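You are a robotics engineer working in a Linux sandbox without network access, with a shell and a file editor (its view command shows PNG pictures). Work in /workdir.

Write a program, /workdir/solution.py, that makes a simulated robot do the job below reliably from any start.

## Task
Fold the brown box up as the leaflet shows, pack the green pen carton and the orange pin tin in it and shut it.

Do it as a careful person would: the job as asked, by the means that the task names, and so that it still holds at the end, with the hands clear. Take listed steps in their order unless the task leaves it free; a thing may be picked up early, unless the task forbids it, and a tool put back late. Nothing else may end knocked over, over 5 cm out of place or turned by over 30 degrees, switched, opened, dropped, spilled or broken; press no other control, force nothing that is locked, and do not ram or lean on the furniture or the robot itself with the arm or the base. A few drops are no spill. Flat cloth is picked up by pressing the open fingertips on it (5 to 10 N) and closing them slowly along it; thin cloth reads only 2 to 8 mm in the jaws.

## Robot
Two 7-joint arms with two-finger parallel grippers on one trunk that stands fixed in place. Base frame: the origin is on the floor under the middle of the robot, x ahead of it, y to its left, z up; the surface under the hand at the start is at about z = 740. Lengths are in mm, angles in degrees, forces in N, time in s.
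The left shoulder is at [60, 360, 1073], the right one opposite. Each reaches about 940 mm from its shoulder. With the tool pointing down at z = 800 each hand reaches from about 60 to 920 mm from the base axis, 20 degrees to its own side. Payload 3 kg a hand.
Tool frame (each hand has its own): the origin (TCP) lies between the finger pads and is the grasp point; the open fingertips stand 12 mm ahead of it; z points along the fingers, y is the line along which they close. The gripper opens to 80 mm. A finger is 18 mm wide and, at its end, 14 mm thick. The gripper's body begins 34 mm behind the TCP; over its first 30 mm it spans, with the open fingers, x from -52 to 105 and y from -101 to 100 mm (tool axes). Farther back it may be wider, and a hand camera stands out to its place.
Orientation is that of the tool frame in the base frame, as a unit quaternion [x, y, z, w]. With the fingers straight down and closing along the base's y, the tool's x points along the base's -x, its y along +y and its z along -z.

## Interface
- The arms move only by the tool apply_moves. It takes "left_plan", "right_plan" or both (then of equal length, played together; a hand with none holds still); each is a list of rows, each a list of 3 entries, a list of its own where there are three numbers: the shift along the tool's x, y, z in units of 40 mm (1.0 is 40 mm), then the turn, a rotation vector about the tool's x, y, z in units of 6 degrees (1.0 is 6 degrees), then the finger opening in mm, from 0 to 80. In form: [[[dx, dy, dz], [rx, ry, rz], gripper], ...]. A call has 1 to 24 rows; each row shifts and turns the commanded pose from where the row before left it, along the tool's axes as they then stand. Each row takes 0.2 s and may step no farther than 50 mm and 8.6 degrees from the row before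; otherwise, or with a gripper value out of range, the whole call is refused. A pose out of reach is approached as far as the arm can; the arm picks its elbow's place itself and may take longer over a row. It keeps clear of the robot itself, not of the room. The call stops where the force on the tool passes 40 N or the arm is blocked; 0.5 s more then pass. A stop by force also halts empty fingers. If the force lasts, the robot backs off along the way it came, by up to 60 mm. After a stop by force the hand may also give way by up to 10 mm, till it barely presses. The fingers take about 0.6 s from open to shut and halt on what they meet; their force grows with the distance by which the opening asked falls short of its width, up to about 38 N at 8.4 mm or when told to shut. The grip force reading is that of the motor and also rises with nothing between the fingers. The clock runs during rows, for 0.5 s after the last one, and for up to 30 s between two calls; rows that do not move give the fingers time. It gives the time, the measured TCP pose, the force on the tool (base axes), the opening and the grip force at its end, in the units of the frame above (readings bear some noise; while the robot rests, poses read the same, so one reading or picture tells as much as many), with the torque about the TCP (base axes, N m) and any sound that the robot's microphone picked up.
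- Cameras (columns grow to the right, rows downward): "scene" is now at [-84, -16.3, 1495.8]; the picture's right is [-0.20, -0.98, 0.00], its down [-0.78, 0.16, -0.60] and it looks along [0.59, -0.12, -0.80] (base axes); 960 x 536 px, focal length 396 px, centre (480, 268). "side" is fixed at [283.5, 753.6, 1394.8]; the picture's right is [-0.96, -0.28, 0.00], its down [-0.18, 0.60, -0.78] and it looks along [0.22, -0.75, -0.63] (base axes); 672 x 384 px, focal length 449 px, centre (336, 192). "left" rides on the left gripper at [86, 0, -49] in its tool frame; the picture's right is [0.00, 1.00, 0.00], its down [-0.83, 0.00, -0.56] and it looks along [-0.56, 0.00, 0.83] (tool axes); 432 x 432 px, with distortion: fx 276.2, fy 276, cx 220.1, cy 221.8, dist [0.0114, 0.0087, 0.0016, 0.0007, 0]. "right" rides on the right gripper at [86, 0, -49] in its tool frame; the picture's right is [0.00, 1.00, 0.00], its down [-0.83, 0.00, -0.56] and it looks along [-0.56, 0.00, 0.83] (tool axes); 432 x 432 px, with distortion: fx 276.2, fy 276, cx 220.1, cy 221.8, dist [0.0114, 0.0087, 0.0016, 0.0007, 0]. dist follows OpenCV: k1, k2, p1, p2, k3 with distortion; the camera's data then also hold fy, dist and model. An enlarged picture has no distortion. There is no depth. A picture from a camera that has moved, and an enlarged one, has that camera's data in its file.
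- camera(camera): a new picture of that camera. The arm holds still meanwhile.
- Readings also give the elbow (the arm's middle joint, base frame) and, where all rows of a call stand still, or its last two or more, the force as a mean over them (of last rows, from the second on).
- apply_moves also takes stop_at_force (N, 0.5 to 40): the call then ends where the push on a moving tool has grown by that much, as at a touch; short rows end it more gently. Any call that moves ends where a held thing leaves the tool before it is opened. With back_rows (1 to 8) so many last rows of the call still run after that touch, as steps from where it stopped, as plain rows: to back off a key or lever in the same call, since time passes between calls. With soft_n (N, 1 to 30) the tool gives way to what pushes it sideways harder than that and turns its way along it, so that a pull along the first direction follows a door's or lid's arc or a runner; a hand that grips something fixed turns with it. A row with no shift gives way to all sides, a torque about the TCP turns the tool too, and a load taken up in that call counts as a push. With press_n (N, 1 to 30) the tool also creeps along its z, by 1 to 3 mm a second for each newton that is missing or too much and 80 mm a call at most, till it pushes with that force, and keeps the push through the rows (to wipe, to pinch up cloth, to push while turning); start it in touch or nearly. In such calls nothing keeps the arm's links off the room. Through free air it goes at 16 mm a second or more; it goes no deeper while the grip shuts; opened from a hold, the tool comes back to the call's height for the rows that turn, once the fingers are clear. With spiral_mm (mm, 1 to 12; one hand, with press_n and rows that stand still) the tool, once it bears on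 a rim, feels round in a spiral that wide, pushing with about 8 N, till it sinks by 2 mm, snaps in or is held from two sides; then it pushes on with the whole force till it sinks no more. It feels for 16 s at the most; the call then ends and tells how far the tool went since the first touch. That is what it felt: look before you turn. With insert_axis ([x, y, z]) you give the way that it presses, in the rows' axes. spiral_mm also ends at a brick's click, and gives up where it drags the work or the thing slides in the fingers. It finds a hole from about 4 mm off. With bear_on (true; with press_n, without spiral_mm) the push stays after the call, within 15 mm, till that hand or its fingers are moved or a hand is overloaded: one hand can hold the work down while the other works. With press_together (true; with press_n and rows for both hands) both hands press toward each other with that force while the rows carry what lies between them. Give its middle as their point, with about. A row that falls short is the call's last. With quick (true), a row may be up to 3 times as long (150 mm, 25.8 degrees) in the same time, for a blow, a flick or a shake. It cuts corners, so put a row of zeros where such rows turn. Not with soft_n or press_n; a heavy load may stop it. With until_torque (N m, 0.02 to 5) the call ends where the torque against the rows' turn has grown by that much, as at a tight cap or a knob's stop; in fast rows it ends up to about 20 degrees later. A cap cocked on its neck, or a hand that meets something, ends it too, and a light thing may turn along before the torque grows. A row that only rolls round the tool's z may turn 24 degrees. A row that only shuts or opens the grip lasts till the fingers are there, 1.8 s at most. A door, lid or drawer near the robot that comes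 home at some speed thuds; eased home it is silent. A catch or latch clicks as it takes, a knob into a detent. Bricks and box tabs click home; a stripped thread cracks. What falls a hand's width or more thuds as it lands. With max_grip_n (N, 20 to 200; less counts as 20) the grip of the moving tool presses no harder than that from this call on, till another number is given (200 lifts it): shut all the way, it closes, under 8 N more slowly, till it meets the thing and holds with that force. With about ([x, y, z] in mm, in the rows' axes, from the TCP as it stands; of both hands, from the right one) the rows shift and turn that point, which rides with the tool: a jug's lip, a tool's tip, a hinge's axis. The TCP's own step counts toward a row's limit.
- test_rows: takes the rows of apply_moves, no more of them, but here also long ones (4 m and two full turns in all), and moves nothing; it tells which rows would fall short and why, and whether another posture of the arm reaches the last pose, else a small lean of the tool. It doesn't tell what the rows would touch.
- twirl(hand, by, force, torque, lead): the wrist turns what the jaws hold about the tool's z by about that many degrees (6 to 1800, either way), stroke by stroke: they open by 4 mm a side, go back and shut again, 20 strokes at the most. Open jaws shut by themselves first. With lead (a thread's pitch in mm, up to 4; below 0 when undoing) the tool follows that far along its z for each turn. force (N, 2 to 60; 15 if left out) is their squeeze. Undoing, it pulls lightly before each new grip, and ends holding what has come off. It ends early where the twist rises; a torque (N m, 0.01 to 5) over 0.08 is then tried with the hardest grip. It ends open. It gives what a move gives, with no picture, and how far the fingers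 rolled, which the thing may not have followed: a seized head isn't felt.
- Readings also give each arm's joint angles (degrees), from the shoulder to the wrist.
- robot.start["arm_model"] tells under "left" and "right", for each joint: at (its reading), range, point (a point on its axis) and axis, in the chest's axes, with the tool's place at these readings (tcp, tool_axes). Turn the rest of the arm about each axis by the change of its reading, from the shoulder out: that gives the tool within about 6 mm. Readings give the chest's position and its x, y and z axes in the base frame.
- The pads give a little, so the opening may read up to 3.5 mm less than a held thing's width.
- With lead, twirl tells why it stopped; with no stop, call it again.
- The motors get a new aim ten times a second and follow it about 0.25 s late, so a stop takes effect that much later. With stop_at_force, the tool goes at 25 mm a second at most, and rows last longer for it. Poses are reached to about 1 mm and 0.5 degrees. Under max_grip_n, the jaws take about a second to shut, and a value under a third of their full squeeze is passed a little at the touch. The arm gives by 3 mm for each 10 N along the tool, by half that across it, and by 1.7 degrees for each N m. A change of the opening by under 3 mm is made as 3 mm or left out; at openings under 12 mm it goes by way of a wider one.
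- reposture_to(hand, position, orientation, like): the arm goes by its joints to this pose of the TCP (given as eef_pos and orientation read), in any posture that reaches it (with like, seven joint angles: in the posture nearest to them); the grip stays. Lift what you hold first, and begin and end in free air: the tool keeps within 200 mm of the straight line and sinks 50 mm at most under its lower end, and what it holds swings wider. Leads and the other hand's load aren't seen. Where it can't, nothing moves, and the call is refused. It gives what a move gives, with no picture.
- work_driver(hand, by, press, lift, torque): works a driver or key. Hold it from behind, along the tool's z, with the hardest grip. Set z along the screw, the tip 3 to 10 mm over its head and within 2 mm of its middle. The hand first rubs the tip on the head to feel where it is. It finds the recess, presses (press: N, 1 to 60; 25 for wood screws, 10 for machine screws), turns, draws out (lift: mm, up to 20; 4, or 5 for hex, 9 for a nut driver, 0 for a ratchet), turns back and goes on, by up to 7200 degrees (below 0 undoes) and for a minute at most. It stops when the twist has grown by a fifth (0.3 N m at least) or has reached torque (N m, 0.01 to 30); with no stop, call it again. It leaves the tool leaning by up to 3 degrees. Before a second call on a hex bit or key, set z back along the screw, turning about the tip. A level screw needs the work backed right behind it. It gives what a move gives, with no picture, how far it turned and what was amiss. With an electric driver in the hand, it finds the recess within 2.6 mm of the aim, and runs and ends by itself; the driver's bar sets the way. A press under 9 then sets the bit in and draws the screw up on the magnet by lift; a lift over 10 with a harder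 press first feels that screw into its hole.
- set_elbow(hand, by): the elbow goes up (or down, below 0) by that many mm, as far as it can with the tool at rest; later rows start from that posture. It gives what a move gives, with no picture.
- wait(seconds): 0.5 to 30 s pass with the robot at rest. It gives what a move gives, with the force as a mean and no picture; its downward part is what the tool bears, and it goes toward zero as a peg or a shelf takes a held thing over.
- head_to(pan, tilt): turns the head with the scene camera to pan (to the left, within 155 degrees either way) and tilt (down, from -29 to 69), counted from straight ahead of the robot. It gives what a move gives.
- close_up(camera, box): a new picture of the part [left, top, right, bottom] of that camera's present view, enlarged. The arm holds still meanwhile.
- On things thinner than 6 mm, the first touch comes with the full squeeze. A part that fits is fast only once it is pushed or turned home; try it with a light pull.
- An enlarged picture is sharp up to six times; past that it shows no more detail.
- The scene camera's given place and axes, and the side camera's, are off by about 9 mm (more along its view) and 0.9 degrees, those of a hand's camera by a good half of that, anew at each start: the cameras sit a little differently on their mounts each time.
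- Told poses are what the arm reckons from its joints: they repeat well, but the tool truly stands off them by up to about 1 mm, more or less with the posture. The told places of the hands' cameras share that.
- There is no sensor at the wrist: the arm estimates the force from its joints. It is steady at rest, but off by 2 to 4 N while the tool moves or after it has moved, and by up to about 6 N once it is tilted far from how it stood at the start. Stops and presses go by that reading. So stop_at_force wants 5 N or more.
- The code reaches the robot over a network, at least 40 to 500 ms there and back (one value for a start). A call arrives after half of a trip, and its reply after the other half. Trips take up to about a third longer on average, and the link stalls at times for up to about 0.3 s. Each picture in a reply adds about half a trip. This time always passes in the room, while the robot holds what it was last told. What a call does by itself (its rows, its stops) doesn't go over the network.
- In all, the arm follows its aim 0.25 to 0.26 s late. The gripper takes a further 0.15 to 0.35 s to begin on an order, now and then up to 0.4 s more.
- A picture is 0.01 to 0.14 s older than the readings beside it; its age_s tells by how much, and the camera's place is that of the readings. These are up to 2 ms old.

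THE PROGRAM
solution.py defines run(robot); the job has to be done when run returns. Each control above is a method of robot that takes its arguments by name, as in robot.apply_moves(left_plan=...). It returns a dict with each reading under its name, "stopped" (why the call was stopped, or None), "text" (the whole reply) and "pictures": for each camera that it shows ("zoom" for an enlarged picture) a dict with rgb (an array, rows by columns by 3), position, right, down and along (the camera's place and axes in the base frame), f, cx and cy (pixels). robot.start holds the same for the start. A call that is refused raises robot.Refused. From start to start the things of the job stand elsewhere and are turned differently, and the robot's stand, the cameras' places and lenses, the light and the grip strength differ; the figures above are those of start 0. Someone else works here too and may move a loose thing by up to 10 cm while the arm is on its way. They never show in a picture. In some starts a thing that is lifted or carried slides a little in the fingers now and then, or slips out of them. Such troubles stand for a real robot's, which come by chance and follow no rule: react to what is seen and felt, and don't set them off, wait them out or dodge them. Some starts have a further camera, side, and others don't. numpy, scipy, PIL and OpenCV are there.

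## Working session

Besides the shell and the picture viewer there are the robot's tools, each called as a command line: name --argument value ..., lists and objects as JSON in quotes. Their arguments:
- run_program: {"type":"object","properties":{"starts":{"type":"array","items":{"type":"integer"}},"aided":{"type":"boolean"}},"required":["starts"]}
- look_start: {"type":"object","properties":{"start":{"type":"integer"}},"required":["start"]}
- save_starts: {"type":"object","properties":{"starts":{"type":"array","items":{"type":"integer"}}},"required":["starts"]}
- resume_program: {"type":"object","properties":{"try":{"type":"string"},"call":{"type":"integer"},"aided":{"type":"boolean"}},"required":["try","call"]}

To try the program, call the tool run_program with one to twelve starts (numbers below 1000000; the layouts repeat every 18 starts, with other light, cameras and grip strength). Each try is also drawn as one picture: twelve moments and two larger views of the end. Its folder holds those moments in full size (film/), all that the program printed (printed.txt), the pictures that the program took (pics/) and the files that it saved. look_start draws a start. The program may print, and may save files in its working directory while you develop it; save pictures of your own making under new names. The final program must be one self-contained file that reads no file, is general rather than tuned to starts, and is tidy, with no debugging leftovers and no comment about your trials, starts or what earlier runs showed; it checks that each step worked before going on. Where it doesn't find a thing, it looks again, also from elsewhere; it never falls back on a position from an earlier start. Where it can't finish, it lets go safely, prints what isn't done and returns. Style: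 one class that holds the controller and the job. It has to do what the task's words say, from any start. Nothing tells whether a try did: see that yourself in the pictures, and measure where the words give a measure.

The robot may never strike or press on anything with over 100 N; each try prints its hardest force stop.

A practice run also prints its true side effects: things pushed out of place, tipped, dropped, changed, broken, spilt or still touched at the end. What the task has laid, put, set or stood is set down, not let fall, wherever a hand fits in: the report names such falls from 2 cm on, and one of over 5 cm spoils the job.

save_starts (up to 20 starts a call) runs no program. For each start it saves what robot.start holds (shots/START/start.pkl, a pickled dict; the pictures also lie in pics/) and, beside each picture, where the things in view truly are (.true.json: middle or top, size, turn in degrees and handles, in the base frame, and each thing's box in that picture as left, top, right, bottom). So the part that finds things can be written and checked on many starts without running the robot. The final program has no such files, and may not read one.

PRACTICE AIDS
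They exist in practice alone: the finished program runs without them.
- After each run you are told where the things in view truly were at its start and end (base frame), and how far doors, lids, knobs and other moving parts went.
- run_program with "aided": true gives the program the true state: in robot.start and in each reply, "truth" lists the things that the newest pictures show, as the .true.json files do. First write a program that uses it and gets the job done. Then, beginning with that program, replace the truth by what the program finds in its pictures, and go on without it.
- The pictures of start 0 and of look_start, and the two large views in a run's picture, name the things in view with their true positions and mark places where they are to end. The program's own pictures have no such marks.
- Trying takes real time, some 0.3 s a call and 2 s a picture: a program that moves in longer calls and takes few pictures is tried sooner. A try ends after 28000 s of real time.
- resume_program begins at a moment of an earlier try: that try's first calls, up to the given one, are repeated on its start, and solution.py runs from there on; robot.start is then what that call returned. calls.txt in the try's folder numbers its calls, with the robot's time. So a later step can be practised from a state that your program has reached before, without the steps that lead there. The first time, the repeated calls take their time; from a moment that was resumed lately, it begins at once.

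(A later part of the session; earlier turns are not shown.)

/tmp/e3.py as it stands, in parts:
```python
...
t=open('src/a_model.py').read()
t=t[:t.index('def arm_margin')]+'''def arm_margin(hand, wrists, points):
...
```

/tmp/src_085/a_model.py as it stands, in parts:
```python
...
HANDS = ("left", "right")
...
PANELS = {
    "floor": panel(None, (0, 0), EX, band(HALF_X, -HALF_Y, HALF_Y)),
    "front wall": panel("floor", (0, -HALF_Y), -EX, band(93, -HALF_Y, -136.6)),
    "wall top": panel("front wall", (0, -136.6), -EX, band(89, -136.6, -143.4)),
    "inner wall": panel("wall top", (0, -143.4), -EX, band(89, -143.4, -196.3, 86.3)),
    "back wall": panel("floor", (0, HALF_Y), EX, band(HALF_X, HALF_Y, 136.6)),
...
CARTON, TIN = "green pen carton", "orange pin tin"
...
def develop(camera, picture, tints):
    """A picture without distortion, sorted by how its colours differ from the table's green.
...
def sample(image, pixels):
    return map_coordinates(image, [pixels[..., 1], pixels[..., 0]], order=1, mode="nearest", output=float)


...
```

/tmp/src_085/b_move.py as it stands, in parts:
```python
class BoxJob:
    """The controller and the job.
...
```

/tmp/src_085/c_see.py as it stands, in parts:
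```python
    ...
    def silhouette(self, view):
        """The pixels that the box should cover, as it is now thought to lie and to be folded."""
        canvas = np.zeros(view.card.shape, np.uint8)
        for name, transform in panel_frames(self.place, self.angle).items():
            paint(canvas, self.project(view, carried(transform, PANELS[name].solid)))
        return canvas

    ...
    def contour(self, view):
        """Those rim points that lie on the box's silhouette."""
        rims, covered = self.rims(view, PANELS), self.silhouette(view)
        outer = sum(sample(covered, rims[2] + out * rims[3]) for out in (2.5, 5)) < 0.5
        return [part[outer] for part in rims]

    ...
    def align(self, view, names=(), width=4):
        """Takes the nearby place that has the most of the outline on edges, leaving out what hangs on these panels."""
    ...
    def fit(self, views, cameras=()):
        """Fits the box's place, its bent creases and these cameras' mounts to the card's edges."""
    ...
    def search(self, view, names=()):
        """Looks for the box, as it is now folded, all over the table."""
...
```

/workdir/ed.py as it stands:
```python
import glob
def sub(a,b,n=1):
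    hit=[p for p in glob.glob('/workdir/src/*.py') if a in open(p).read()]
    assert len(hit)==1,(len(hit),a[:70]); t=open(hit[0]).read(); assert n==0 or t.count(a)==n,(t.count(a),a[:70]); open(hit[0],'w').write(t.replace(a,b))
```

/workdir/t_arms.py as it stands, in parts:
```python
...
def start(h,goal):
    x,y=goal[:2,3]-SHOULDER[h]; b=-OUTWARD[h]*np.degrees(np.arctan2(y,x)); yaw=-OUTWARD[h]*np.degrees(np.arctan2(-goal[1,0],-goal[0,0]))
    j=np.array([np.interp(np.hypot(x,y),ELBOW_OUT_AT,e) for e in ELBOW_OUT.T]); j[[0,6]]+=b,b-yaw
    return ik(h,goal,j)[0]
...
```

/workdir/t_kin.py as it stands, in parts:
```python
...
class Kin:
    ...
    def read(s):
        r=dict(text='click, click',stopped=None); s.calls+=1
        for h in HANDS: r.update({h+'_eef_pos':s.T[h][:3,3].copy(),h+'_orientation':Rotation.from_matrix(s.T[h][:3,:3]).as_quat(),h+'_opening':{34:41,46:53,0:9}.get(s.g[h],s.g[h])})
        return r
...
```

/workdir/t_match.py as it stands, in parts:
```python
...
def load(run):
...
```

```bash
cd /workdir && cat > /tmp/pp.py <<'EOF'
import pickle,sys,cv2,numpy as np,json,glob,os
src=''.join(open(f'/workdir/src/{n}.py').read() for n in 'a_model b_move c_see d_room e_fold'.split())
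exec(src)
np.set_printoptions(precision=1,suppress=True,linewidth=200)
def pics(run):
    out=[]
    for f in sorted(glob.glob(f'/workdir/runs/{run}/pics/*.png')):
        n,c=os.path.basename(f)[:-4].split('_')
        if int(n)==0: continue
        p=json.load(open(f[:-4]+'.json')); p['rgb']=cv2.imread(f)[...,::-1].copy(); out.append((int(n),c,p))
    return out
def job():
    j=BoxJob.__new__(BoxJob); j.mount={c:np.zeros(6) for c in ('scene',*HANDS)}; j.place=np.zeros(3); j.angle={n:0.0 for n in PANELS if n!='floor'}; j.goods={}; j.support=None; return j
def ratio(j,view):
    _, _, pixels, normals = j.contour(view)
    inside, outside = (sample(view.vote, pixels + out * normals) for out in (-3, 3))
    return int(((inside > 0.5) & (outside < 0)).sum()), int((inside < -0.7).sum()), int((outside > 0.7).sum()), len(pixels)
def show(j,views,rgbs):
    ims=[]
    for w,rgb in zip(views,rgbs):
        im=np.zeros(w.card.shape+(3,),np.uint8); im[w.card]=(60,120,200); im[w.table]=(60,140,60); im[w.masks[TIN]]=(0,255,255); im[w.masks[CARTON]]=(255,255,0)
        for p in j.contour(w)[2]: cv2.circle(im,tuple(map(int,p)),1,(255,255,255),-1)
        im=np.vstack([rgb[...,::-1],im]); ims.append(cv2.resize(im,(im.shape[1]*720//im.shape[0],720),interpolation=cv2.INTER_AREA))
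    cv2.imwrite('/workdir/m0.png',np.hstack(ims))
if __name__=='__main__':
    P=pics(sys.argv[1]); T={}; vs=[develop(c,p,T) for n,c,p in P[:4]]; j=job(); j.search(vs[0]); print(j.place,T)
    j.align(vs[1],width=10); print(j.place); j.fit(vs,['scene','left']); print(j.place,j.mount,[ratio(j,v) for v in vs])
    show(j,vs,[p['rgb'] for _,_,p in P[:4]])
EOF
python /tmp/pp.py 086_start1015
```

```text
[571.1 235.5   0.3] {'scene': (np.float32(-0.13460875), np.float32(-0.21502829)), 'left': (np.float32(0.34271646), np.float32(-0.36221004))}
[595.1 231.5   1.8]
[595.5 215.4  -0.1] {'scene': array([  7. , -10.5,  23.8,   0.4,   0.6,   0.5]), 'left': array([-10.6, -11.8,  34. ,   1.3,  -0.9,   0.6]), 'right': array([0., 0., 0., 0., 0., 0.])} [(243, 0, 0, 246), (4, 28, 4, 251), (7, 38, 0, 188), (0, 23, 2, 167)]
```

View /workdir/m0.png

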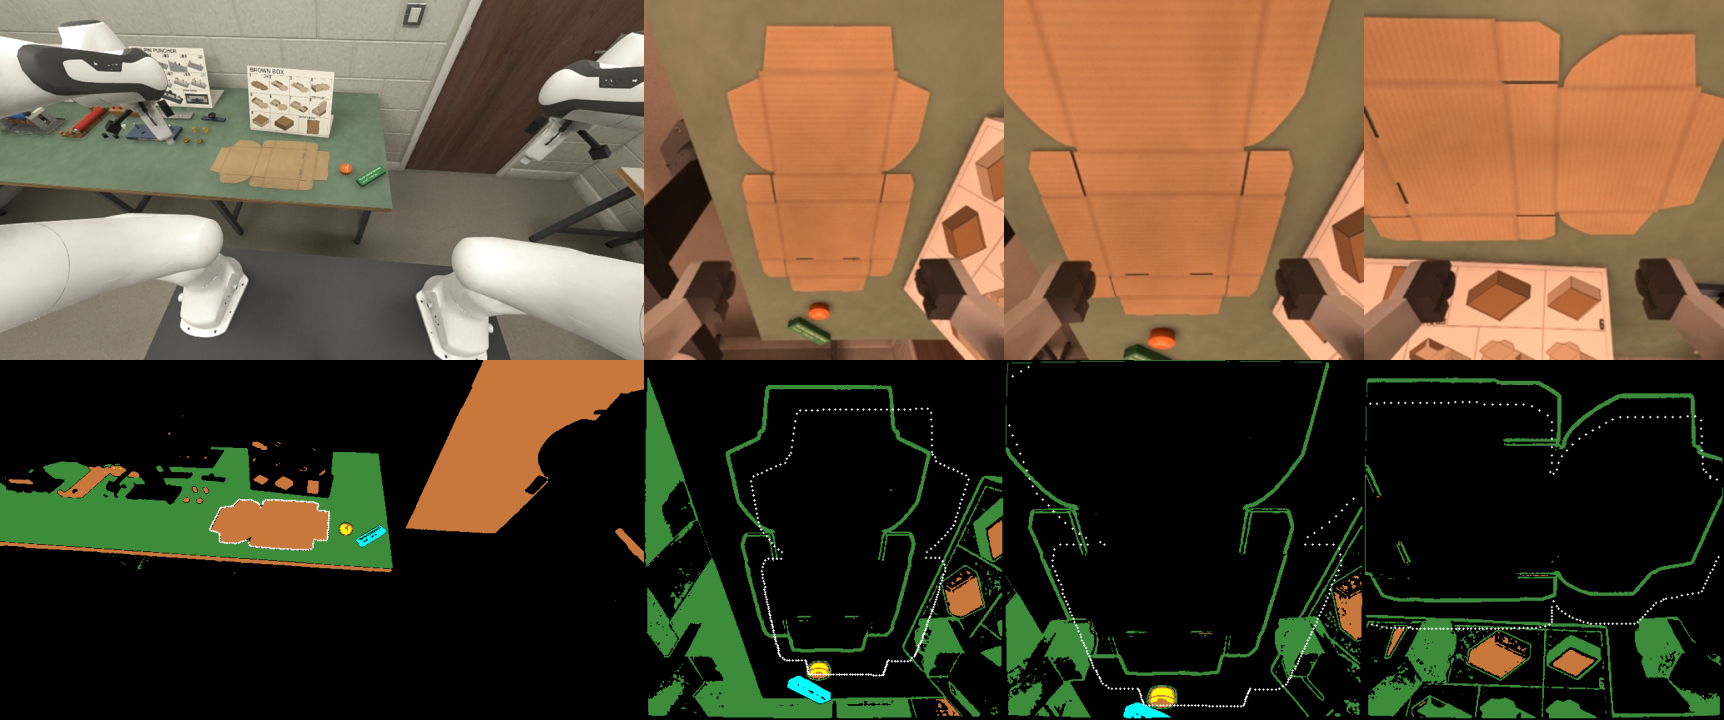

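save_starts --starts '[2000,2001,2002,2003,2004,2005,2006,2007,2008,2009,2010,2011,2012,2013,2014,2015,2016,2017,2018,2019]'

```text
shots/2000: start.pkl, pics/000_scene.true.json, pics/000_right.true.json, pics/000_left.true.json, pics/000_side.true.json
shots/2001: start.pkl, pics/000_scene.true.json, pics/000_right.true.json, pics/000_left.true.json, pics/000_side.true.json
shots/2002: start.pkl, pics/000_scene.true.json, pics/000_right.true.json, pics/000_left.true.json, pics/000_side.true.json
shots/2003: start.pkl, pics/000_scene.true.json, pics/000_right.true.json, pics/000_left.true.json, pics/000_side.true.json
shots/2004: start.pkl, pics/000_scene.true.json, pics/000_right.true.json, pics/000_left.true.json, pics/000_side.true.json
shots/2005: start.pkl, pics/000_scene.true.json, pics/000_right.true.json, pics/000_left.true.json, pics/000_side.true.json
shots/2006: start.pkl, pics/000_scene.true.json, pics/000_right.true.json, pics/000_left.true.json, pics/000_side.true.json
shots/2007: start.pkl, pics/000_scene.true.json, pics/000_right.true.json, pics/000_left.true.json, pics/000_side.true.json
shots/2008: start.pkl, pics/000_scene.true.json, pics/000_right.true.json, pics/000_left.true.json, pics/000_side.true.json
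shots/2009: start.pkl, pics/000_scene.true.json, pics/000_right.true.json, pics/000_left.true.json, pics/000_side.true.json
shots/2010: start.pkl, pics/000_scene.true.json, pics/000_right.true.json, pics/000_left.true.json, pics/000_side.true.json
shots/2011: start.pkl, pics/000_scene.true.json, pics/000_right.true.json, pics/000_left.true.json, pics/000_side.true.json
shots/2012: start.pkl, pics/000_scene.true.json, pics/000_right.true.json, pics/000_left.true.json, pics/000_side.true.json
shots/2013: start.pkl, pics/000_scene.true.json, pics/000_right.true.json, pics/000_left.true.json, pics/000_side.true.json
shots/2014: start.pkl, pics/000_scene.true.json, pics/000_right.true.json, pics/000_left.true.json, pics/000_side.true.json
shots/2015: start.pkl, pics/000_scene.true.json, pics/000_right.true.json, pics/000_left.true.json, pics/000_side.true.json
shots/2016: start.pkl, pics/000_scene.true.json, pics/000_right.true.json, pics/000_left.true.json, pics/000_side.true.json
shots/2017: start.pkl, pics/000_scene.true.json, pics/000_right.true.json, pics/000_left.true.json, pics/000_side.true.json
shots/2018: start.pkl, pics/000_scene.true.json, pics/000_right.true.json, pics/000_left.true.json, pics/000_side.true.json
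shots/2019: start.pkl, pics/000_scene.true.json, pics/000_right.true.json, pics/000_left.true.json, pics/000_side.true.json
```

```bash
cd /workdir; ls shots | tr '\n' ' '; ls shots/2000 shots/2000/pics; head -c 600 shots/2000/pics/*left*.true.json
```

```text
0 1 10 11 12 13 14 15 16 17 2 2000 2001 2002 2003 2004 2005 2006 2007 2008 2009 2010 2011 2012 2013 2014 2015 2016 2017 2018 2019 3 4 5 6 7 8 9 shots/2000:
pics
start.pkl

shots/2000/pics:
000_left.json
000_left.png
000_left.true.json
000_right.json
000_right.png
000_right.true.json
000_scene.json
000_scene.png
000_scene.true.json
000_side.json
000_side.png
000_side.true.json
{"time_s": 0.0, "things": [{"name": "brown box", "centre": [463.0, 215.0, 741.0], "size": [183.0, 163.0, 3.0], "yaw": -18.0, "tilt": 0, "foot_top_z": [740.0, 743.0], "box": [44, 29, 210, 226]}, {"name": "green pen carton", "centre": [331.0, -43.0, 749.0], "size": [140.0, 42.0, 18.0], "yaw": -58.0, "tilt": 0, "foot_top_z": [740.0, 758.0]}, {"name": "brown box inside", "top": [463.0, 217.0, 743.0], "size": [156.0, 126.0], "yaw": -18.0}, {"name": "orange pin tin", "centre": [500.0, -65.0, 749.0], "size": [54.0, 54.0, 18.0], "yaw": -158.0, "tilt": 0, "foot_top_z": [740.0, 758.0]}, {"name": "brown 
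```

save_starts --starts '[2020,2021,2022,2023,2024,2025,2026,2027,2028,2029,2030,2031,2032,2033,2034,2035,2036,2037,2038,2039]'

```text
shots/2020: start.pkl, pics/000_scene.true.json, pics/000_right.true.json, pics/000_left.true.json, pics/000_side.true.json
shots/2021: start.pkl, pics/000_scene.true.json, pics/000_right.true.json, pics/000_left.true.json, pics/000_side.true.json
shots/2022: start.pkl, pics/000_scene.true.json, pics/000_right.true.json, pics/000_left.true.json, pics/000_side.true.json
shots/2023: start.pkl, pics/000_scene.true.json, pics/000_right.true.json, pics/000_left.true.json, pics/000_side.true.json
shots/2024: start.pkl, pics/000_scene.true.json, pics/000_right.true.json, pics/000_left.true.json, pics/000_side.true.json
shots/2025: start.pkl, pics/000_scene.true.json, pics/000_right.true.json, pics/000_left.true.json, pics/000_side.true.json
shots/2026: start.pkl, pics/000_scene.true.json, pics/000_right.true.json, pics/000_left.true.json, pics/000_side.true.json
shots/2027: start.pkl, pics/000_scene.true.json, pics/000_right.true.json, pics/000_left.true.json, pics/000_side.true.json
shots/2028: start.pkl, pics/000_scene.true.json, pics/000_right.true.json, pics/000_left.true.json, pics/000_side.true.json
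shots/2029: start.pkl, pics/000_scene.true.json, pics/000_right.true.json, pics/000_left.true.json, pics/000_side.true.json
shots/2030: start.pkl, pics/000_scene.true.json, pics/000_right.true.json, pics/000_left.true.json, pics/000_side.true.json
shots/2031: start.pkl, pics/000_scene.true.json, pics/000_right.true.json, pics/000_left.true.json, pics/000_side.true.json
shots/2032: start.pkl, pics/000_scene.true.json, pics/000_right.true.json, pics/000_left.true.json, pics/000_side.true.json
shots/2033: start.pkl, pics/000_scene.true.json, pics/000_right.true.json, pics/000_left.true.json, pics/000_side.true.json
shots/2034: start.pkl, pics/000_scene.true.json, pics/000_right.true.json, pics/000_left.true.json, pics/000_side.true.json
shots/2035: start.pkl, pics/000_scene.true.json, pics/000_right.true.json, pics/000_left.true.json, pics/000_side.true.json
shots/2036: start.pkl, pics/000_scene.true.json, pics/000_right.true.json, pics/000_left.true.json, pics/000_side.true.json
shots/2037: start.pkl, pics/000_scene.true.json, pics/000_right.true.json, pics/000_left.true.json, pics/000_side.true.json
shots/2038: start.pkl, pics/000_scene.true.json, pics/000_right.true.json, pics/000_left.true.json, pics/000_side.true.json
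shots/2039: start.pkl, pics/000_scene.true.json, pics/000_right.true.json, pics/000_left.true.json, pics/000_side.true.json
```

save_starts --starts '[2040,2041,2042,2043,2044,2045,2046,2047,2048,2049,2050,2051,2052,2053,2054,2055,2056,2057,2058,2059]'

```text
shots/2040: start.pkl, pics/000_scene.true.json, pics/000_right.true.json, pics/000_left.true.json, pics/000_side.true.json
shots/2041: start.pkl, pics/000_scene.true.json, pics/000_right.true.json, pics/000_left.true.json, pics/000_side.true.json
shots/2042: start.pkl, pics/000_scene.true.json, pics/000_right.true.json, pics/000_left.true.json, pics/000_side.true.json
shots/2043: start.pkl, pics/000_scene.true.json, pics/000_right.true.json, pics/000_left.true.json, pics/000_side.true.json
shots/2044: start.pkl, pics/000_scene.true.json, pics/000_right.true.json, pics/000_left.true.json, pics/000_side.true.json
shots/2045: start.pkl, pics/000_scene.true.json, pics/000_right.true.json, pics/000_left.true.json, pics/000_side.true.json
shots/2046: start.pkl, pics/000_scene.true.json, pics/000_right.true.json, pics/000_left.true.json, pics/000_side.true.json
shots/2047: start.pkl, pics/000_scene.true.json, pics/000_right.true.json, pics/000_left.true.json, pics/000_side.true.json
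shots/2048: start.pkl, pics/000_scene.true.json, pics/000_right.true.json, pics/000_left.true.json, pics/000_side.true.json
shots/2049: start.pkl, pics/000_scene.true.json, pics/000_right.true.json, pics/000_left.true.json, pics/000_side.true.json
shots/2050: start.pkl, pics/000_scene.true.json, pics/000_right.true.json, pics/000_left.true.json, pics/000_side.true.json
shots/2051: start.pkl, pics/000_scene.true.json, pics/000_right.true.json, pics/000_left.true.json, pics/000_side.true.json
shots/2052: start.pkl, pics/000_scene.true.json, pics/000_right.true.json, pics/000_left.true.json, pics/000_side.true.json
shots/2053: start.pkl, pics/000_scene.true.json, pics/000_right.true.json, pics/000_left.true.json, pics/000_side.true.json
shots/2054: start.pkl, pics/000_scene.true.json, pics/000_right.true.json, pics/000_left.true.json, pics/000_side.true.json
shots/2055: start.pkl, pics/000_scene.true.json, pics/000_right.true.json, pics/000_left.true.json, pics/000_side.true.json
shots/2056: start.pkl, pics/000_scene.true.json, pics/000_right.true.json, pics/000_left.true.json, pics/000_side.true.json
shots/2057: start.pkl, pics/000_scene.true.json, pics/000_right.true.json, pics/000_left.true.json, pics/000_side.true.json
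shots/2058: start.pkl, pics/000_scene.true.json, pics/000_right.true.json, pics/000_left.true.json, pics/000_side.true.json
shots/2059: start.pkl, pics/000_scene.true.json, pics/000_right.true.json, pics/000_left.true.json, pics/000_side.true.json
```

save_starts --starts '[2060,2061,2062,2063,2064,2065,2066,2067,2068,2069,2070,2071,2072,2073,2074,2075,2076,2077,2078,2079]'

```text
shots/2060: start.pkl, pics/000_scene.true.json, pics/000_right.true.json, pics/000_left.true.json, pics/000_side.true.json
shots/2061: start.pkl, pics/000_scene.true.json, pics/000_right.true.json, pics/000_left.true.json, pics/000_side.true.json
shots/2062: start.pkl, pics/000_scene.true.json, pics/000_right.true.json, pics/000_left.true.json, pics/000_side.true.json
shots/2063: start.pkl, pics/000_scene.true.json, pics/000_right.true.json, pics/000_left.true.json, pics/000_side.true.json
shots/2064: start.pkl, pics/000_scene.true.json, pics/000_right.true.json, pics/000_left.true.json, pics/000_side.true.json
shots/2065: start.pkl, pics/000_scene.true.json, pics/000_right.true.json, pics/000_left.true.json, pics/000_side.true.json
shots/2066: start.pkl, pics/000_scene.true.json, pics/000_right.true.json, pics/000_left.true.json, pics/000_side.true.json
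shots/2067: start.pkl, pics/000_scene.true.json, pics/000_right.true.json, pics/000_left.true.json, pics/000_side.true.json
shots/2068: start.pkl, pics/000_scene.true.json, pics/000_right.true.json, pics/000_left.true.json, pics/000_side.true.json
shots/2069: start.pkl, pics/000_scene.true.json, pics/000_right.true.json, pics/000_left.true.json, pics/000_side.true.json
shots/2070: start.pkl, pics/000_scene.true.json, pics/000_right.true.json, pics/000_left.true.json, pics/000_side.true.json
shots/2071: start.pkl, pics/000_scene.true.json, pics/000_right.true.json, pics/000_left.true.json, pics/000_side.true.json
shots/2072: start.pkl, pics/000_scene.true.json, pics/000_right.true.json, pics/000_left.true.json, pics/000_side.true.json
shots/2073: start.pkl, pics/000_scene.true.json, pics/000_right.true.json, pics/000_left.true.json, pics/000_side.true.json
shots/2074: start.pkl, pics/000_scene.true.json, pics/000_right.true.json, pics/000_left.true.json, pics/000_side.true.json
shots/2075: start.pkl, pics/000_scene.true.json, pics/000_right.true.json, pics/000_left.true.json, pics/000_side.true.json
shots/2076: start.pkl, pics/000_scene.true.json, pics/000_right.true.json, pics/000_left.true.json, pics/000_side.true.json
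shots/2077: start.pkl, pics/000_scene.true.json, pics/000_right.true.json, pics/000_left.true.json, pics/000_side.true.json
shots/2078: start.pkl, pics/000_scene.true.json, pics/000_right.true.json, pics/000_left.true.json, pics/000_side.true.json
shots/2079: start.pkl, pics/000_scene.true.json, pics/000_right.true.json, pics/000_left.true.json, pics/000_side.true.json
```

```bash
cd /workdir; cat > /tmp/casts.py <<'EOF'
import sys; sys.path.insert(0,'/tmp')
from pp import *
from multiprocessing import Pool
def undist(p):
    lens=np.array([[p["f"],0,p["cx"]],[0,p.get("fy",p["f"]),p["cy"]],[0,0,1]])
    return cv2.undistort(p['rgb'],lens,np.asarray(p['dist'],float)) if 'dist' in p else p['rgb']
def measure(cam,p,place):
    j=job(); j.mount['side']=np.zeros(6); j.place=np.array(place); T={}; v=develop(cam,p,T); sil=j.silhouette(v); rgb=undist(p)
    k=25 if cam in HANDS else 9
    inner=cv2.erode(sil,np.ones((k,k)))>0; ring=(cv2.dilate(sil,np.ones((2*k+1,2*k+1)))>0)&(cv2.dilate(sil,np.ones((k,k)))==0)
    if inner.sum()<300 or ring.sum()<300: return None
    L=np.log(cv2.GaussianBlur(rgb.astype(np.float32),(0,0),0.7)+4); w,c=L[...,0]-L[...,1],L[...,2]-L[...,1]
    g=-(w+c)/2; ring&=g>np.percentile(g[ring],50)
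    noise=np.median(abs(w-cv2.GaussianBlur(w,(0,0),3))[inner])*1.5
    return dict(table=np.array([np.median(w[ring]),np.median(c[ring])]),card=np.array([np.median(w[inner]),np.median(c[inner])]),trgb=np.median(rgb[ring],0),crgb=np.median(rgb[inner],0),tint=np.array(T[cam]),noise=noise,cov=v.card[inner].mean(),tcov=v.table[ring].mean())
def one(d):
    cv2.setNumThreads(1)
    s=pickle.load(open(d+'/start.pkl','rb')); b=[t for t in json.load(open(d+'/pics/000_scene.true.json'))['things'] if t['name']=='brown box'][0]
    out=[]
    for cam,p in s['pictures'].items():
        m=measure(cam,p,[*b['centre'][:2],b['yaw']])
        if m: out.append((int(d.split('/')[-1]),cam,m))
    return out
if __name__=='__main__':
    with Pool(4) as P: R=sum(P.map(one,sorted(glob.glob('/workdir/shots/*'))),[])
    pickle.dump(R,open('/tmp/casts.pkl','wb'))
    np.set_printoptions(precision=2)
    for cam in ('scene','left','right','side'):
        r=[m for _,c,m in R if c==cam]; print(cam,len(r))
        for k,f in dict(tw=lambda m:m['table'][0],tc=lambda m:m['table'][1],dw=lambda m:(m['card']-m['table'])[0],dc=lambda m:(m['card']-m['table'])[1],G=lambda m:m['trgb'][1],R=lambda m:m['crgb'][0],noise=lambda m:m['noise'],err=lambda m:abs(m['tint']-m['table']).max(),cov=lambda m:m['cov'],tcov=lambda m:m['tcov']).items():
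            print('  ',k,np.percentile([f(m) for m in r],[0,2,10,50,90,98,100]))
EOF
python /tmp/casts.py
```

```text
scene 98
   tw [-0.31 -0.24 -0.21 -0.16 -0.13 -0.11 -0.07]
   tc [-0.25 -0.22 -0.19 -0.14 -0.11 -0.08 -0.05]
   dw [0.3  0.32 0.32 0.33 0.34 0.34 0.35]
   dc [-0.12 -0.12 -0.12 -0.12 -0.11 -0.11 -0.09]
   G [ 96.   106.   110.   125.5  138.65 146.06 149.  ]
   R [128.   138.   148.8  169.   190.   197.12 207.  ]
   noise [0.   0.   0.   0.   0.01 0.01 0.01]
   err [0.   0.   0.   0.   0.01 0.02 0.02]
   cov [0.92 0.93 0.94 0.99 1.   1.   1.  ]
   tcov [0.54 0.85 0.93 1.   1.   1.   1.  ]
left 96
   tw [-0.25 -0.23 -0.2  -0.16 -0.12 -0.1  -0.06]
   tc [-0.27 -0.23 -0.2  -0.15 -0.1  -0.08 -0.06]
   dw [0.31 0.32 0.32 0.33 0.33 0.35 0.35]
   dc [-0.13 -0.12 -0.12 -0.11 -0.11 -0.1  -0.1 ]
   G [ 87.  100.7 109.5 128.5 148.  158.6 166. ]
   R [109.  133.  153.  174.  202.5 210.1 221. ]
   noise [0.   0.   0.   0.   0.01 0.01 0.01]
   err [0.   0.   0.   0.01 0.01 0.01 0.01]
   cov [0.94 0.96 0.97 0.98 0.99 1.   1.  ]
   tcov [0.87 1.   1.   1.   1.   1.   1.  ]
right 78
   tw [-0.51 -0.3  -0.21 -0.16 -0.12 -0.09 -0.09]
   tc [-0.3  -0.23 -0.19 -0.15 -0.09 -0.07 -0.04]
   dw [-0.05  0.2   0.31  0.32  0.34  0.4   0.64]
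   dc [-0.13 -0.13 -0.13 -0.12 -0.1  -0.07  0.06]
   G [ 85.    92.54 103.7  124.   141.6  158.44 169.  ]
   R [105.   108.16 138.4  164.5  193.3  211.22 227.  ]
   noise [0.   0.   0.   0.01 0.02 0.04 0.08]
   err [0.   0.   0.   0.01 0.01 0.07 0.32]
   cov [0.36 0.44 0.71 0.9  0.97 0.97 0.98]
   tcov [0.37 0.55 0.77 1.   1.   1.   1.  ]
side 98
   tw [-0.5  -0.24 -0.2  -0.16 -0.12 -0.1  -0.09]
   tc [-0.24 -0.22 -0.19 -0.14 -0.09 -0.07  0.05]
   dw [0.3  0.31 0.32 0.33 0.34 0.34 0.34]
   dc [-0.13 -0.13 -0.12 -0.12 -0.11 -0.1  -0.1 ]
   G [ 94.    96.94 110.   125.5  143.   162.48 171.  ]
   R [126.   130.   143.   170.   195.3  222.12 234.  ]
   noise [0.   0.   0.   0.   0.01 0.01 0.01]
   err [0.   0.   0.   0.   0.01 0.01 0.2 ]
   cov [0.   0.91 0.95 1.   1.   1.   1.  ]
   tcov [0.   0.86 0.92 0.99 1.   1.   1.  ]
```

```bash
cd /workdir && cat > /tmp/e.py <<'EOF'
from ed import sub
sub('''def develop(camera, picture, tints):
''','''def greenest(warm, cold):
    """Of these pixels' colours, the greenest one that a good part of them share."""
    shared = abs(warm + cold - np.percentile(warm + cold, 8)) < 0.1
    return np.median(warm[shared]), np.median(cold[shared])


def develop(camera, picture, tints):
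''')
sub('''    greenness = -(warm + cold) / 2 * (abs(warm + 0.16) < 0.2) * (green > np.log(60))
    greenest = greenness > np.percentile(greenness, 96) - 0.06
    tint = tints.setdefault(camera, (np.median(warm[greenest]), np.median(cold[greenest])))
''','''    fair = (green > np.log(45)) & (green < np.log(240))
    tint = tints.setdefault(camera, greenest(warm[fair], cold[fair]))
''')
EOF
PYTHONPATH=. python /tmp/e.py; cat > /tmp/tint.py <<'EOF'
import sys; sys.path.insert(0,'/tmp')
from casts import *
S=pickle.load(open('/tmp/first7.pkl','rb'))
for d in sorted(glob.glob('/workdir/runs/08[56]_start*')):
    S[int(d.split('start')[1])+100000]=[(c,p) for n,c,p in pics(os.path.basename(d))[:7]]
G=[(1,1,1),(1.35,1,.75),(.7,1,1.25),(1.15,.85,1.15),(.8,1.1,.8),(.55,.55,.55),(1.4,1.4,1.4)]
def one(st):
    cv2.setNumThreads(1); out=[]
    j=job(); j.search(develop(*S[st][0],{})); 
    for i in (0,1,4):
        c,p=S[st][i]
        for g in G:
            m=measure(c,{**p,'rgb':np.clip(p['rgb']*np.array(g),0,255).astype(np.uint8)},j.place)
            if m: out.append((st,c,g,abs(m['tint']-m['table']).max(),m['cov'],m['tcov']))
    return out
if __name__=='__main__':
    with Pool(4) as P: R=sum(P.map(one,list(S)),[])
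    np.set_printoptions(precision=2)
    for g in G:
        r=[x for x in R if x[2]==g]; w=max(r,key=lambda x:x[3]); v=min(r,key=lambda x:x[4])
        print(g,len(r),np.percentile([x[3] for x in r],[50,90,99,100]),w[:2],np.percentile([x[4] for x in r],[0,2,10]),v[:2])
EOF
time python /tmp/tint.py; python /tmp/pp.py 086_start1015
```

```text
(1, 1, 1) 270 [0.01 0.01 0.01 0.01] (100502, 'left') [0.78 0.89 0.94] (411, 'right')
(1.35, 1, 0.75) 270 [0.01 0.01 0.02 0.12] (100502, 'left') [0.   0.89 0.94] (100502, 'left')
(0.7, 1, 1.25) 270 [0.01 0.01 0.01 0.01] (100502, 'left') [0.47 0.89 0.94] (100502, 'left')
(1.15, 0.85, 1.15) 270 [0.01 0.01 0.04 0.08] (469, 'scene') [0.19 0.89 0.94] (100502, 'left')
(0.8, 1.1, 0.8) 270 [0.01 0.01 0.01 0.01] (14, 'right') [0.56 0.89 0.94] (100502, 'left')
(0.55, 0.55, 0.55) 270 [0.01 0.01 0.01 0.01] (100502, 'left') [0.48 0.89 0.94] (100502, 'left')
(1.4, 1.4, 1.4) 270 [0.01 0.01 0.01 0.08] (100502, 'left') [0.19 0.87 0.94] (100502, 'left')
[571.1 235.5   0.3] {'scene': (np.float32(-0.13443375), np.float32(-0.21507835)), 'left': (np.float32(0.1680553), np.float32(-0.358598))}
[571.1 235.5   0.3]
[575.5 239.7   0. ] {'scene': array([-1.8, -3.2, 16.4, -0. , -0.3,  0.3]), 'left': array([ 1.1,  1.7, -1. ,  0.1,  0.3,  0.6]), 'right': array([0., 0., 0., 0., 0., 0.])} [(240, 0, 0, 246), (252, 0, 0, 253), (176, 0, 1, 190), (182, 0, 1, 183)]
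real	1m15.144s
user	2m14.535s
sys	0m3.013s
```

View /workdir/m0.png

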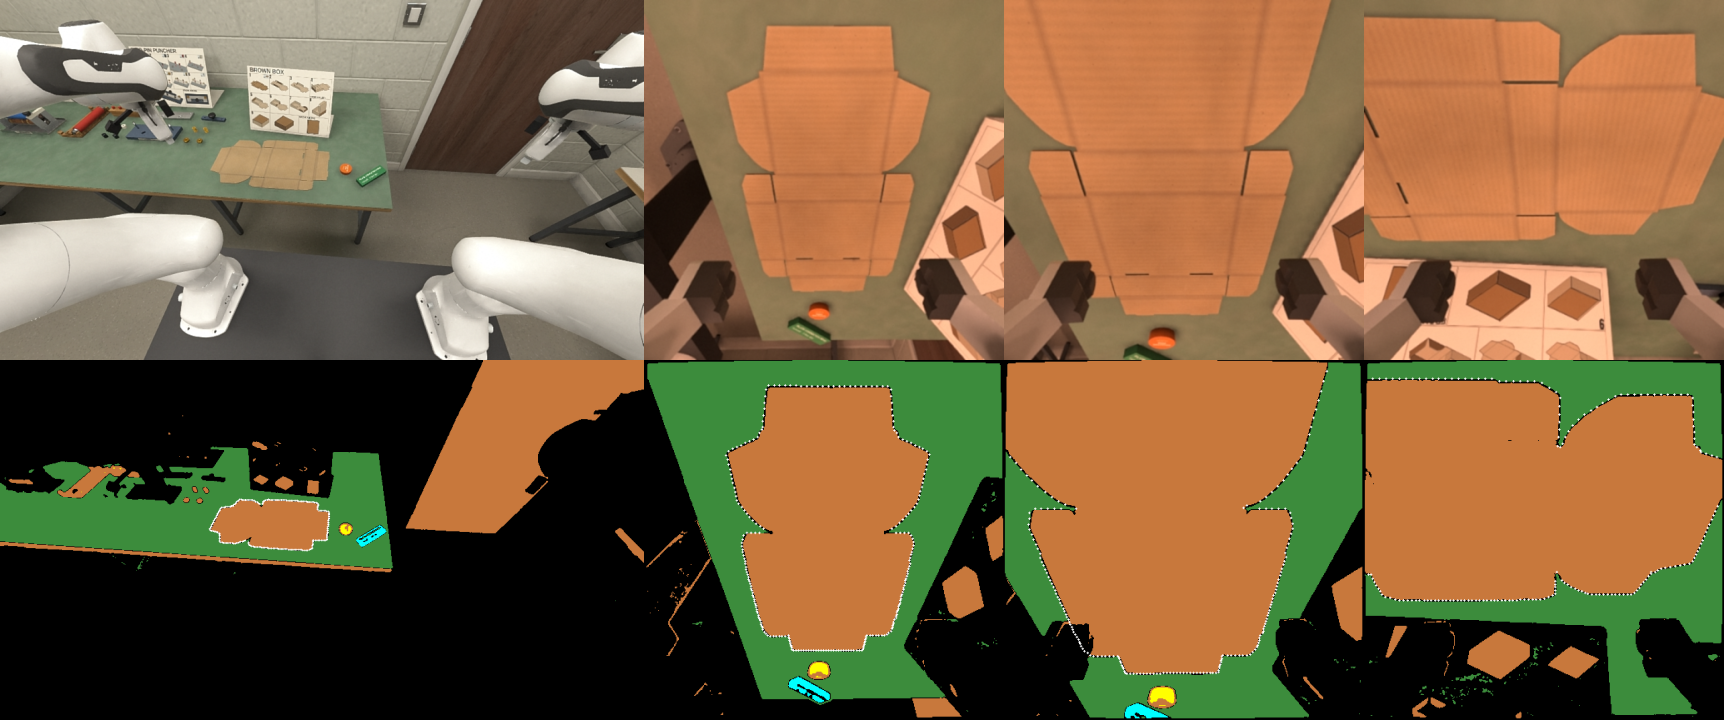

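```bash
cd /workdir && cat > /tmp/e.py <<'EOF'
from ed import sub
sub('''    fair = (green > np.log(45)) & (green < np.log(240))
    tint = tints.setdefault(camera, greenest(warm[fair], cold[fair]))
    warm, cold = warm - tint[0], cold - tint[1]
''','''    if camera not in tints:
        fair = (green > np.log(45)) & (green < np.log(240))
        tints[camera] = greenest(warm[fair], cold[fair])
    warm, cold = warm - tints[camera][0], cold - tints[camera][1]
''')
EOF
PYTHONPATH=. python /tmp/e.py; cat > /tmp/tails.py <<'EOF'
import sys; sys.path.insert(0,'/tmp')
from casts import *
def one(d):
    cv2.setNumThreads(1)
    s=pickle.load(open(d+'/start.pkl','rb')); th={t['name']:t for t in json.load(open(d+'/pics/000_scene.true.json'))['things']}; b=th['brown box']
    j=job(); v=develop('scene',s['pictures']['scene'],{}); j.search(v); o=dict(st=int(d.split('/')[-1]),err=j.place-[*b['centre'][:2],b['yaw']])
    for cam in ('scene','left','right'):
        g=s['pictures'][cam]['rgb'].astype(np.float32); L=np.log(g+4); w=L[...,0]-L[...,1]
        y=g[...,1]; o['n'+cam]=np.median(abs(y-cv2.medianBlur(y,3))[(y>70)])+np.mean(np.minimum(abs(y-cv2.medianBlur(y,3))[(y>70)],6))
        o['c'+cam]=np.median(abs(w-cv2.GaussianBlur(w,(0,0),2))[y>70])*150
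        b1,b3=cv2.GaussianBlur(y,(0,0),.8),cv2.GaussianBlur(y,(0,0),3)
        mag=lambda im:np.hypot(cv2.Sobel(im,-1,1,0),cv2.Sobel(im,-1,0,1))
        o['s'+cam]=np.percentile(mag(b1),99.5)/np.percentile(mag(b3),99.5); o['m'+cam]=np.median(y); o['f'+cam]=s['pictures'][cam]['f']
    return o
if __name__=='__main__':
    with Pool(4) as P: R=P.map(one,sorted(glob.glob('/workdir/shots/*')))
    np.set_printoptions(precision=2)
    for o in R: o['d']=np.hypot(*o['err'][:2]); o['yaw']=abs(o['err'][2])
    for k in R[0]:
        if k in('st','err'): continue
        r=sorted(R,key=lambda o:o[k]); print(k,np.percentile([o[k] for o in R],[0,5,50,95,100]),[o['st'] for o in r[:3]],[o['st'] for o in r[-3:]])
    C=pickle.load(open('/tmp/casts.pkl','rb'))
    for st,c,m in sorted([x for x in C if x[1]!='side'],key=lambda x:-abs(x[2]['table']-(-.16,-.145)).max())[:8]: print(st,c,m['table'],m['trgb'],m['crgb'])
EOF
python /tmp/tails.py
```

```text
nscene [0.66 0.73 2.16 2.67 2.79] [2040, 2005, 10] [2026, 17, 2073]
cscene [0.4  0.45 0.68 1.11 1.25] [2040, 2013, 2066] [2048, 17, 2073]
sscene [2.42 2.44 2.63 2.83 2.91] [2072, 2007, 2074] [2010, 2029, 2008]
mscene [ 95.   106.85 121.5  141.15 152.  ] [2053, 2074, 2027] [2029, 1, 2003]
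fscene [319.9  324.97 386.95 438.41 441.3 ] [2020, 2036, 2051] [2021, 2072, 12]
nleft [0.43 0.52 1.82 2.43 2.53] [2022, 2079, 2021] [2048, 2034, 1]
cleft [0.42 0.46 0.66 1.15 1.41] [2017, 2014, 2054] [2048, 2043, 2012]
sleft [2.14 2.25 2.6  3.17 3.88] [2044, 2046, 2070] [2063, 2020, 2027]
mleft [ 91.  114.  141.  164.3 181. ] [2012, 2, 2079] [2049, 2032, 12]
fleft [276.2 276.2 276.2 276.2 276.2] [0, 1, 10] [7, 8, 9]
nright [0.44 0.48 1.81 2.42 2.55] [2045, 2002, 9] [10, 2021, 2072]
cright [0.42 0.47 0.73 1.28 1.55] [2031, 2045, 2029] [2060, 2043, 7]
sright [2.   2.1  2.4  2.71 2.81] [13, 2005, 2019] [2055, 2063, 2072]
mright [ 85.   101.   127.5  152.15 166.  ] [2035, 2012, 2058] [2029, 2010, 2028]
fright [276.2 276.2 276.2 276.2 276.2] [0, 1, 10] [7, 8, 9]
d [ 1.4   2.54 12.39 30.82 46.9 ] [2061, 2043, 2042] [2047, 9, 3]
yaw [0.01 0.05 0.43 1.12 1.5 ] [2023, 2039, 0] [2035, 2003, 2075]
2073 right [-0.51 -0.3 ] [ 80. 137. 103.] [181. 158. 123.]
2050 right [-0.35 -0.16] [ 93. 132. 114.] [167. 152. 121.]
2074 scene [-0.31 -0.05] [ 80. 109. 104.] [128. 123. 103.]
2029 left [-0.06 -0.27] [111. 118.  89.] [180. 138.  93.]
2071 right [-0.22 -0.04] [ 85. 107. 103.] [144. 128. 108.]
9 scene [-0.14 -0.25] [ 96. 110.  85.] [157. 130.  88.]
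2001 right [-0.26 -0.08] [ 82. 109.  99.] [142. 132. 107.]
2025 left [-0.25 -0.09] [113. 147. 133.] [190. 176. 143.]
```

```bash
cd /workdir && cat > /tmp/share.py <<'EOF'
import sys; sys.path.insert(0,'/tmp')
from casts import *
S=pickle.load(open('/tmp/first7.pkl','rb'))
for d in sorted(glob.glob('/workdir/runs/08[56]_start*')):
    S[int(d.split('start')[1])+100000]=[(c,p) for n,c,p in pics(os.path.basename(d))[:7]]
R={0:[],1:[],4:[]}
for st,v in S.items():
    for i in R:
        c,p=v[i]; T={}; w=develop(c,p,T); L=np.log(cv2.GaussianBlur(undist(p).astype(np.float32),(0,0),0.7)+4); g=L[...,1]; s=L[...,0]+L[...,2]-2*g-sum(T[c]); fair=(g>np.log(45))&(g<np.log(240))
        R[i].append((100*(s[fair]<-.1).mean(),100*(s[fair]<.1).mean(),p['f'],st))
for i,r in R.items():
    r=np.array(r); print(i,'greener',np.percentile(r[:,0],[50,90,100]),'table+',np.percentile(r[:,1],[0,10,50]),r[r[:,1].argsort()[:3]])
EOF
python /tmp/share.py
```

```text
0 greener [0.3 0.4 0.5] table+ [10.8 12.3 15.3] [[     0.2     10.8    320.2 101015. ]
 [     0.2     11.1    324.  100529. ]
 [     0.2     11.4    320.7    203. ]]
1 greener [0.7 0.9 1. ] table+ [25.  30.8 38.4] [[     0.8     25.     276.2    389. ]
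 [     0.8     28.     276.2    371. ]
 [     0.8     28.2    276.2 101019. ]]
4 greener [0.2 3.8 5. ] table+ [11.2 33.3 40.6] [[     0.3     11.2    320.2 101015. ]
 [     0.4     31.1    276.2 101019. ]
 [     0.9     31.9    276.2    407. ]]
```

```bash
cd /workdir && sed -i 's/np.percentile(warm + cold, 8)/np.percentile(warm + cold, 7)/' src/a_model.py && ./b.sh dev/log.py
```

```text
(no output)
```

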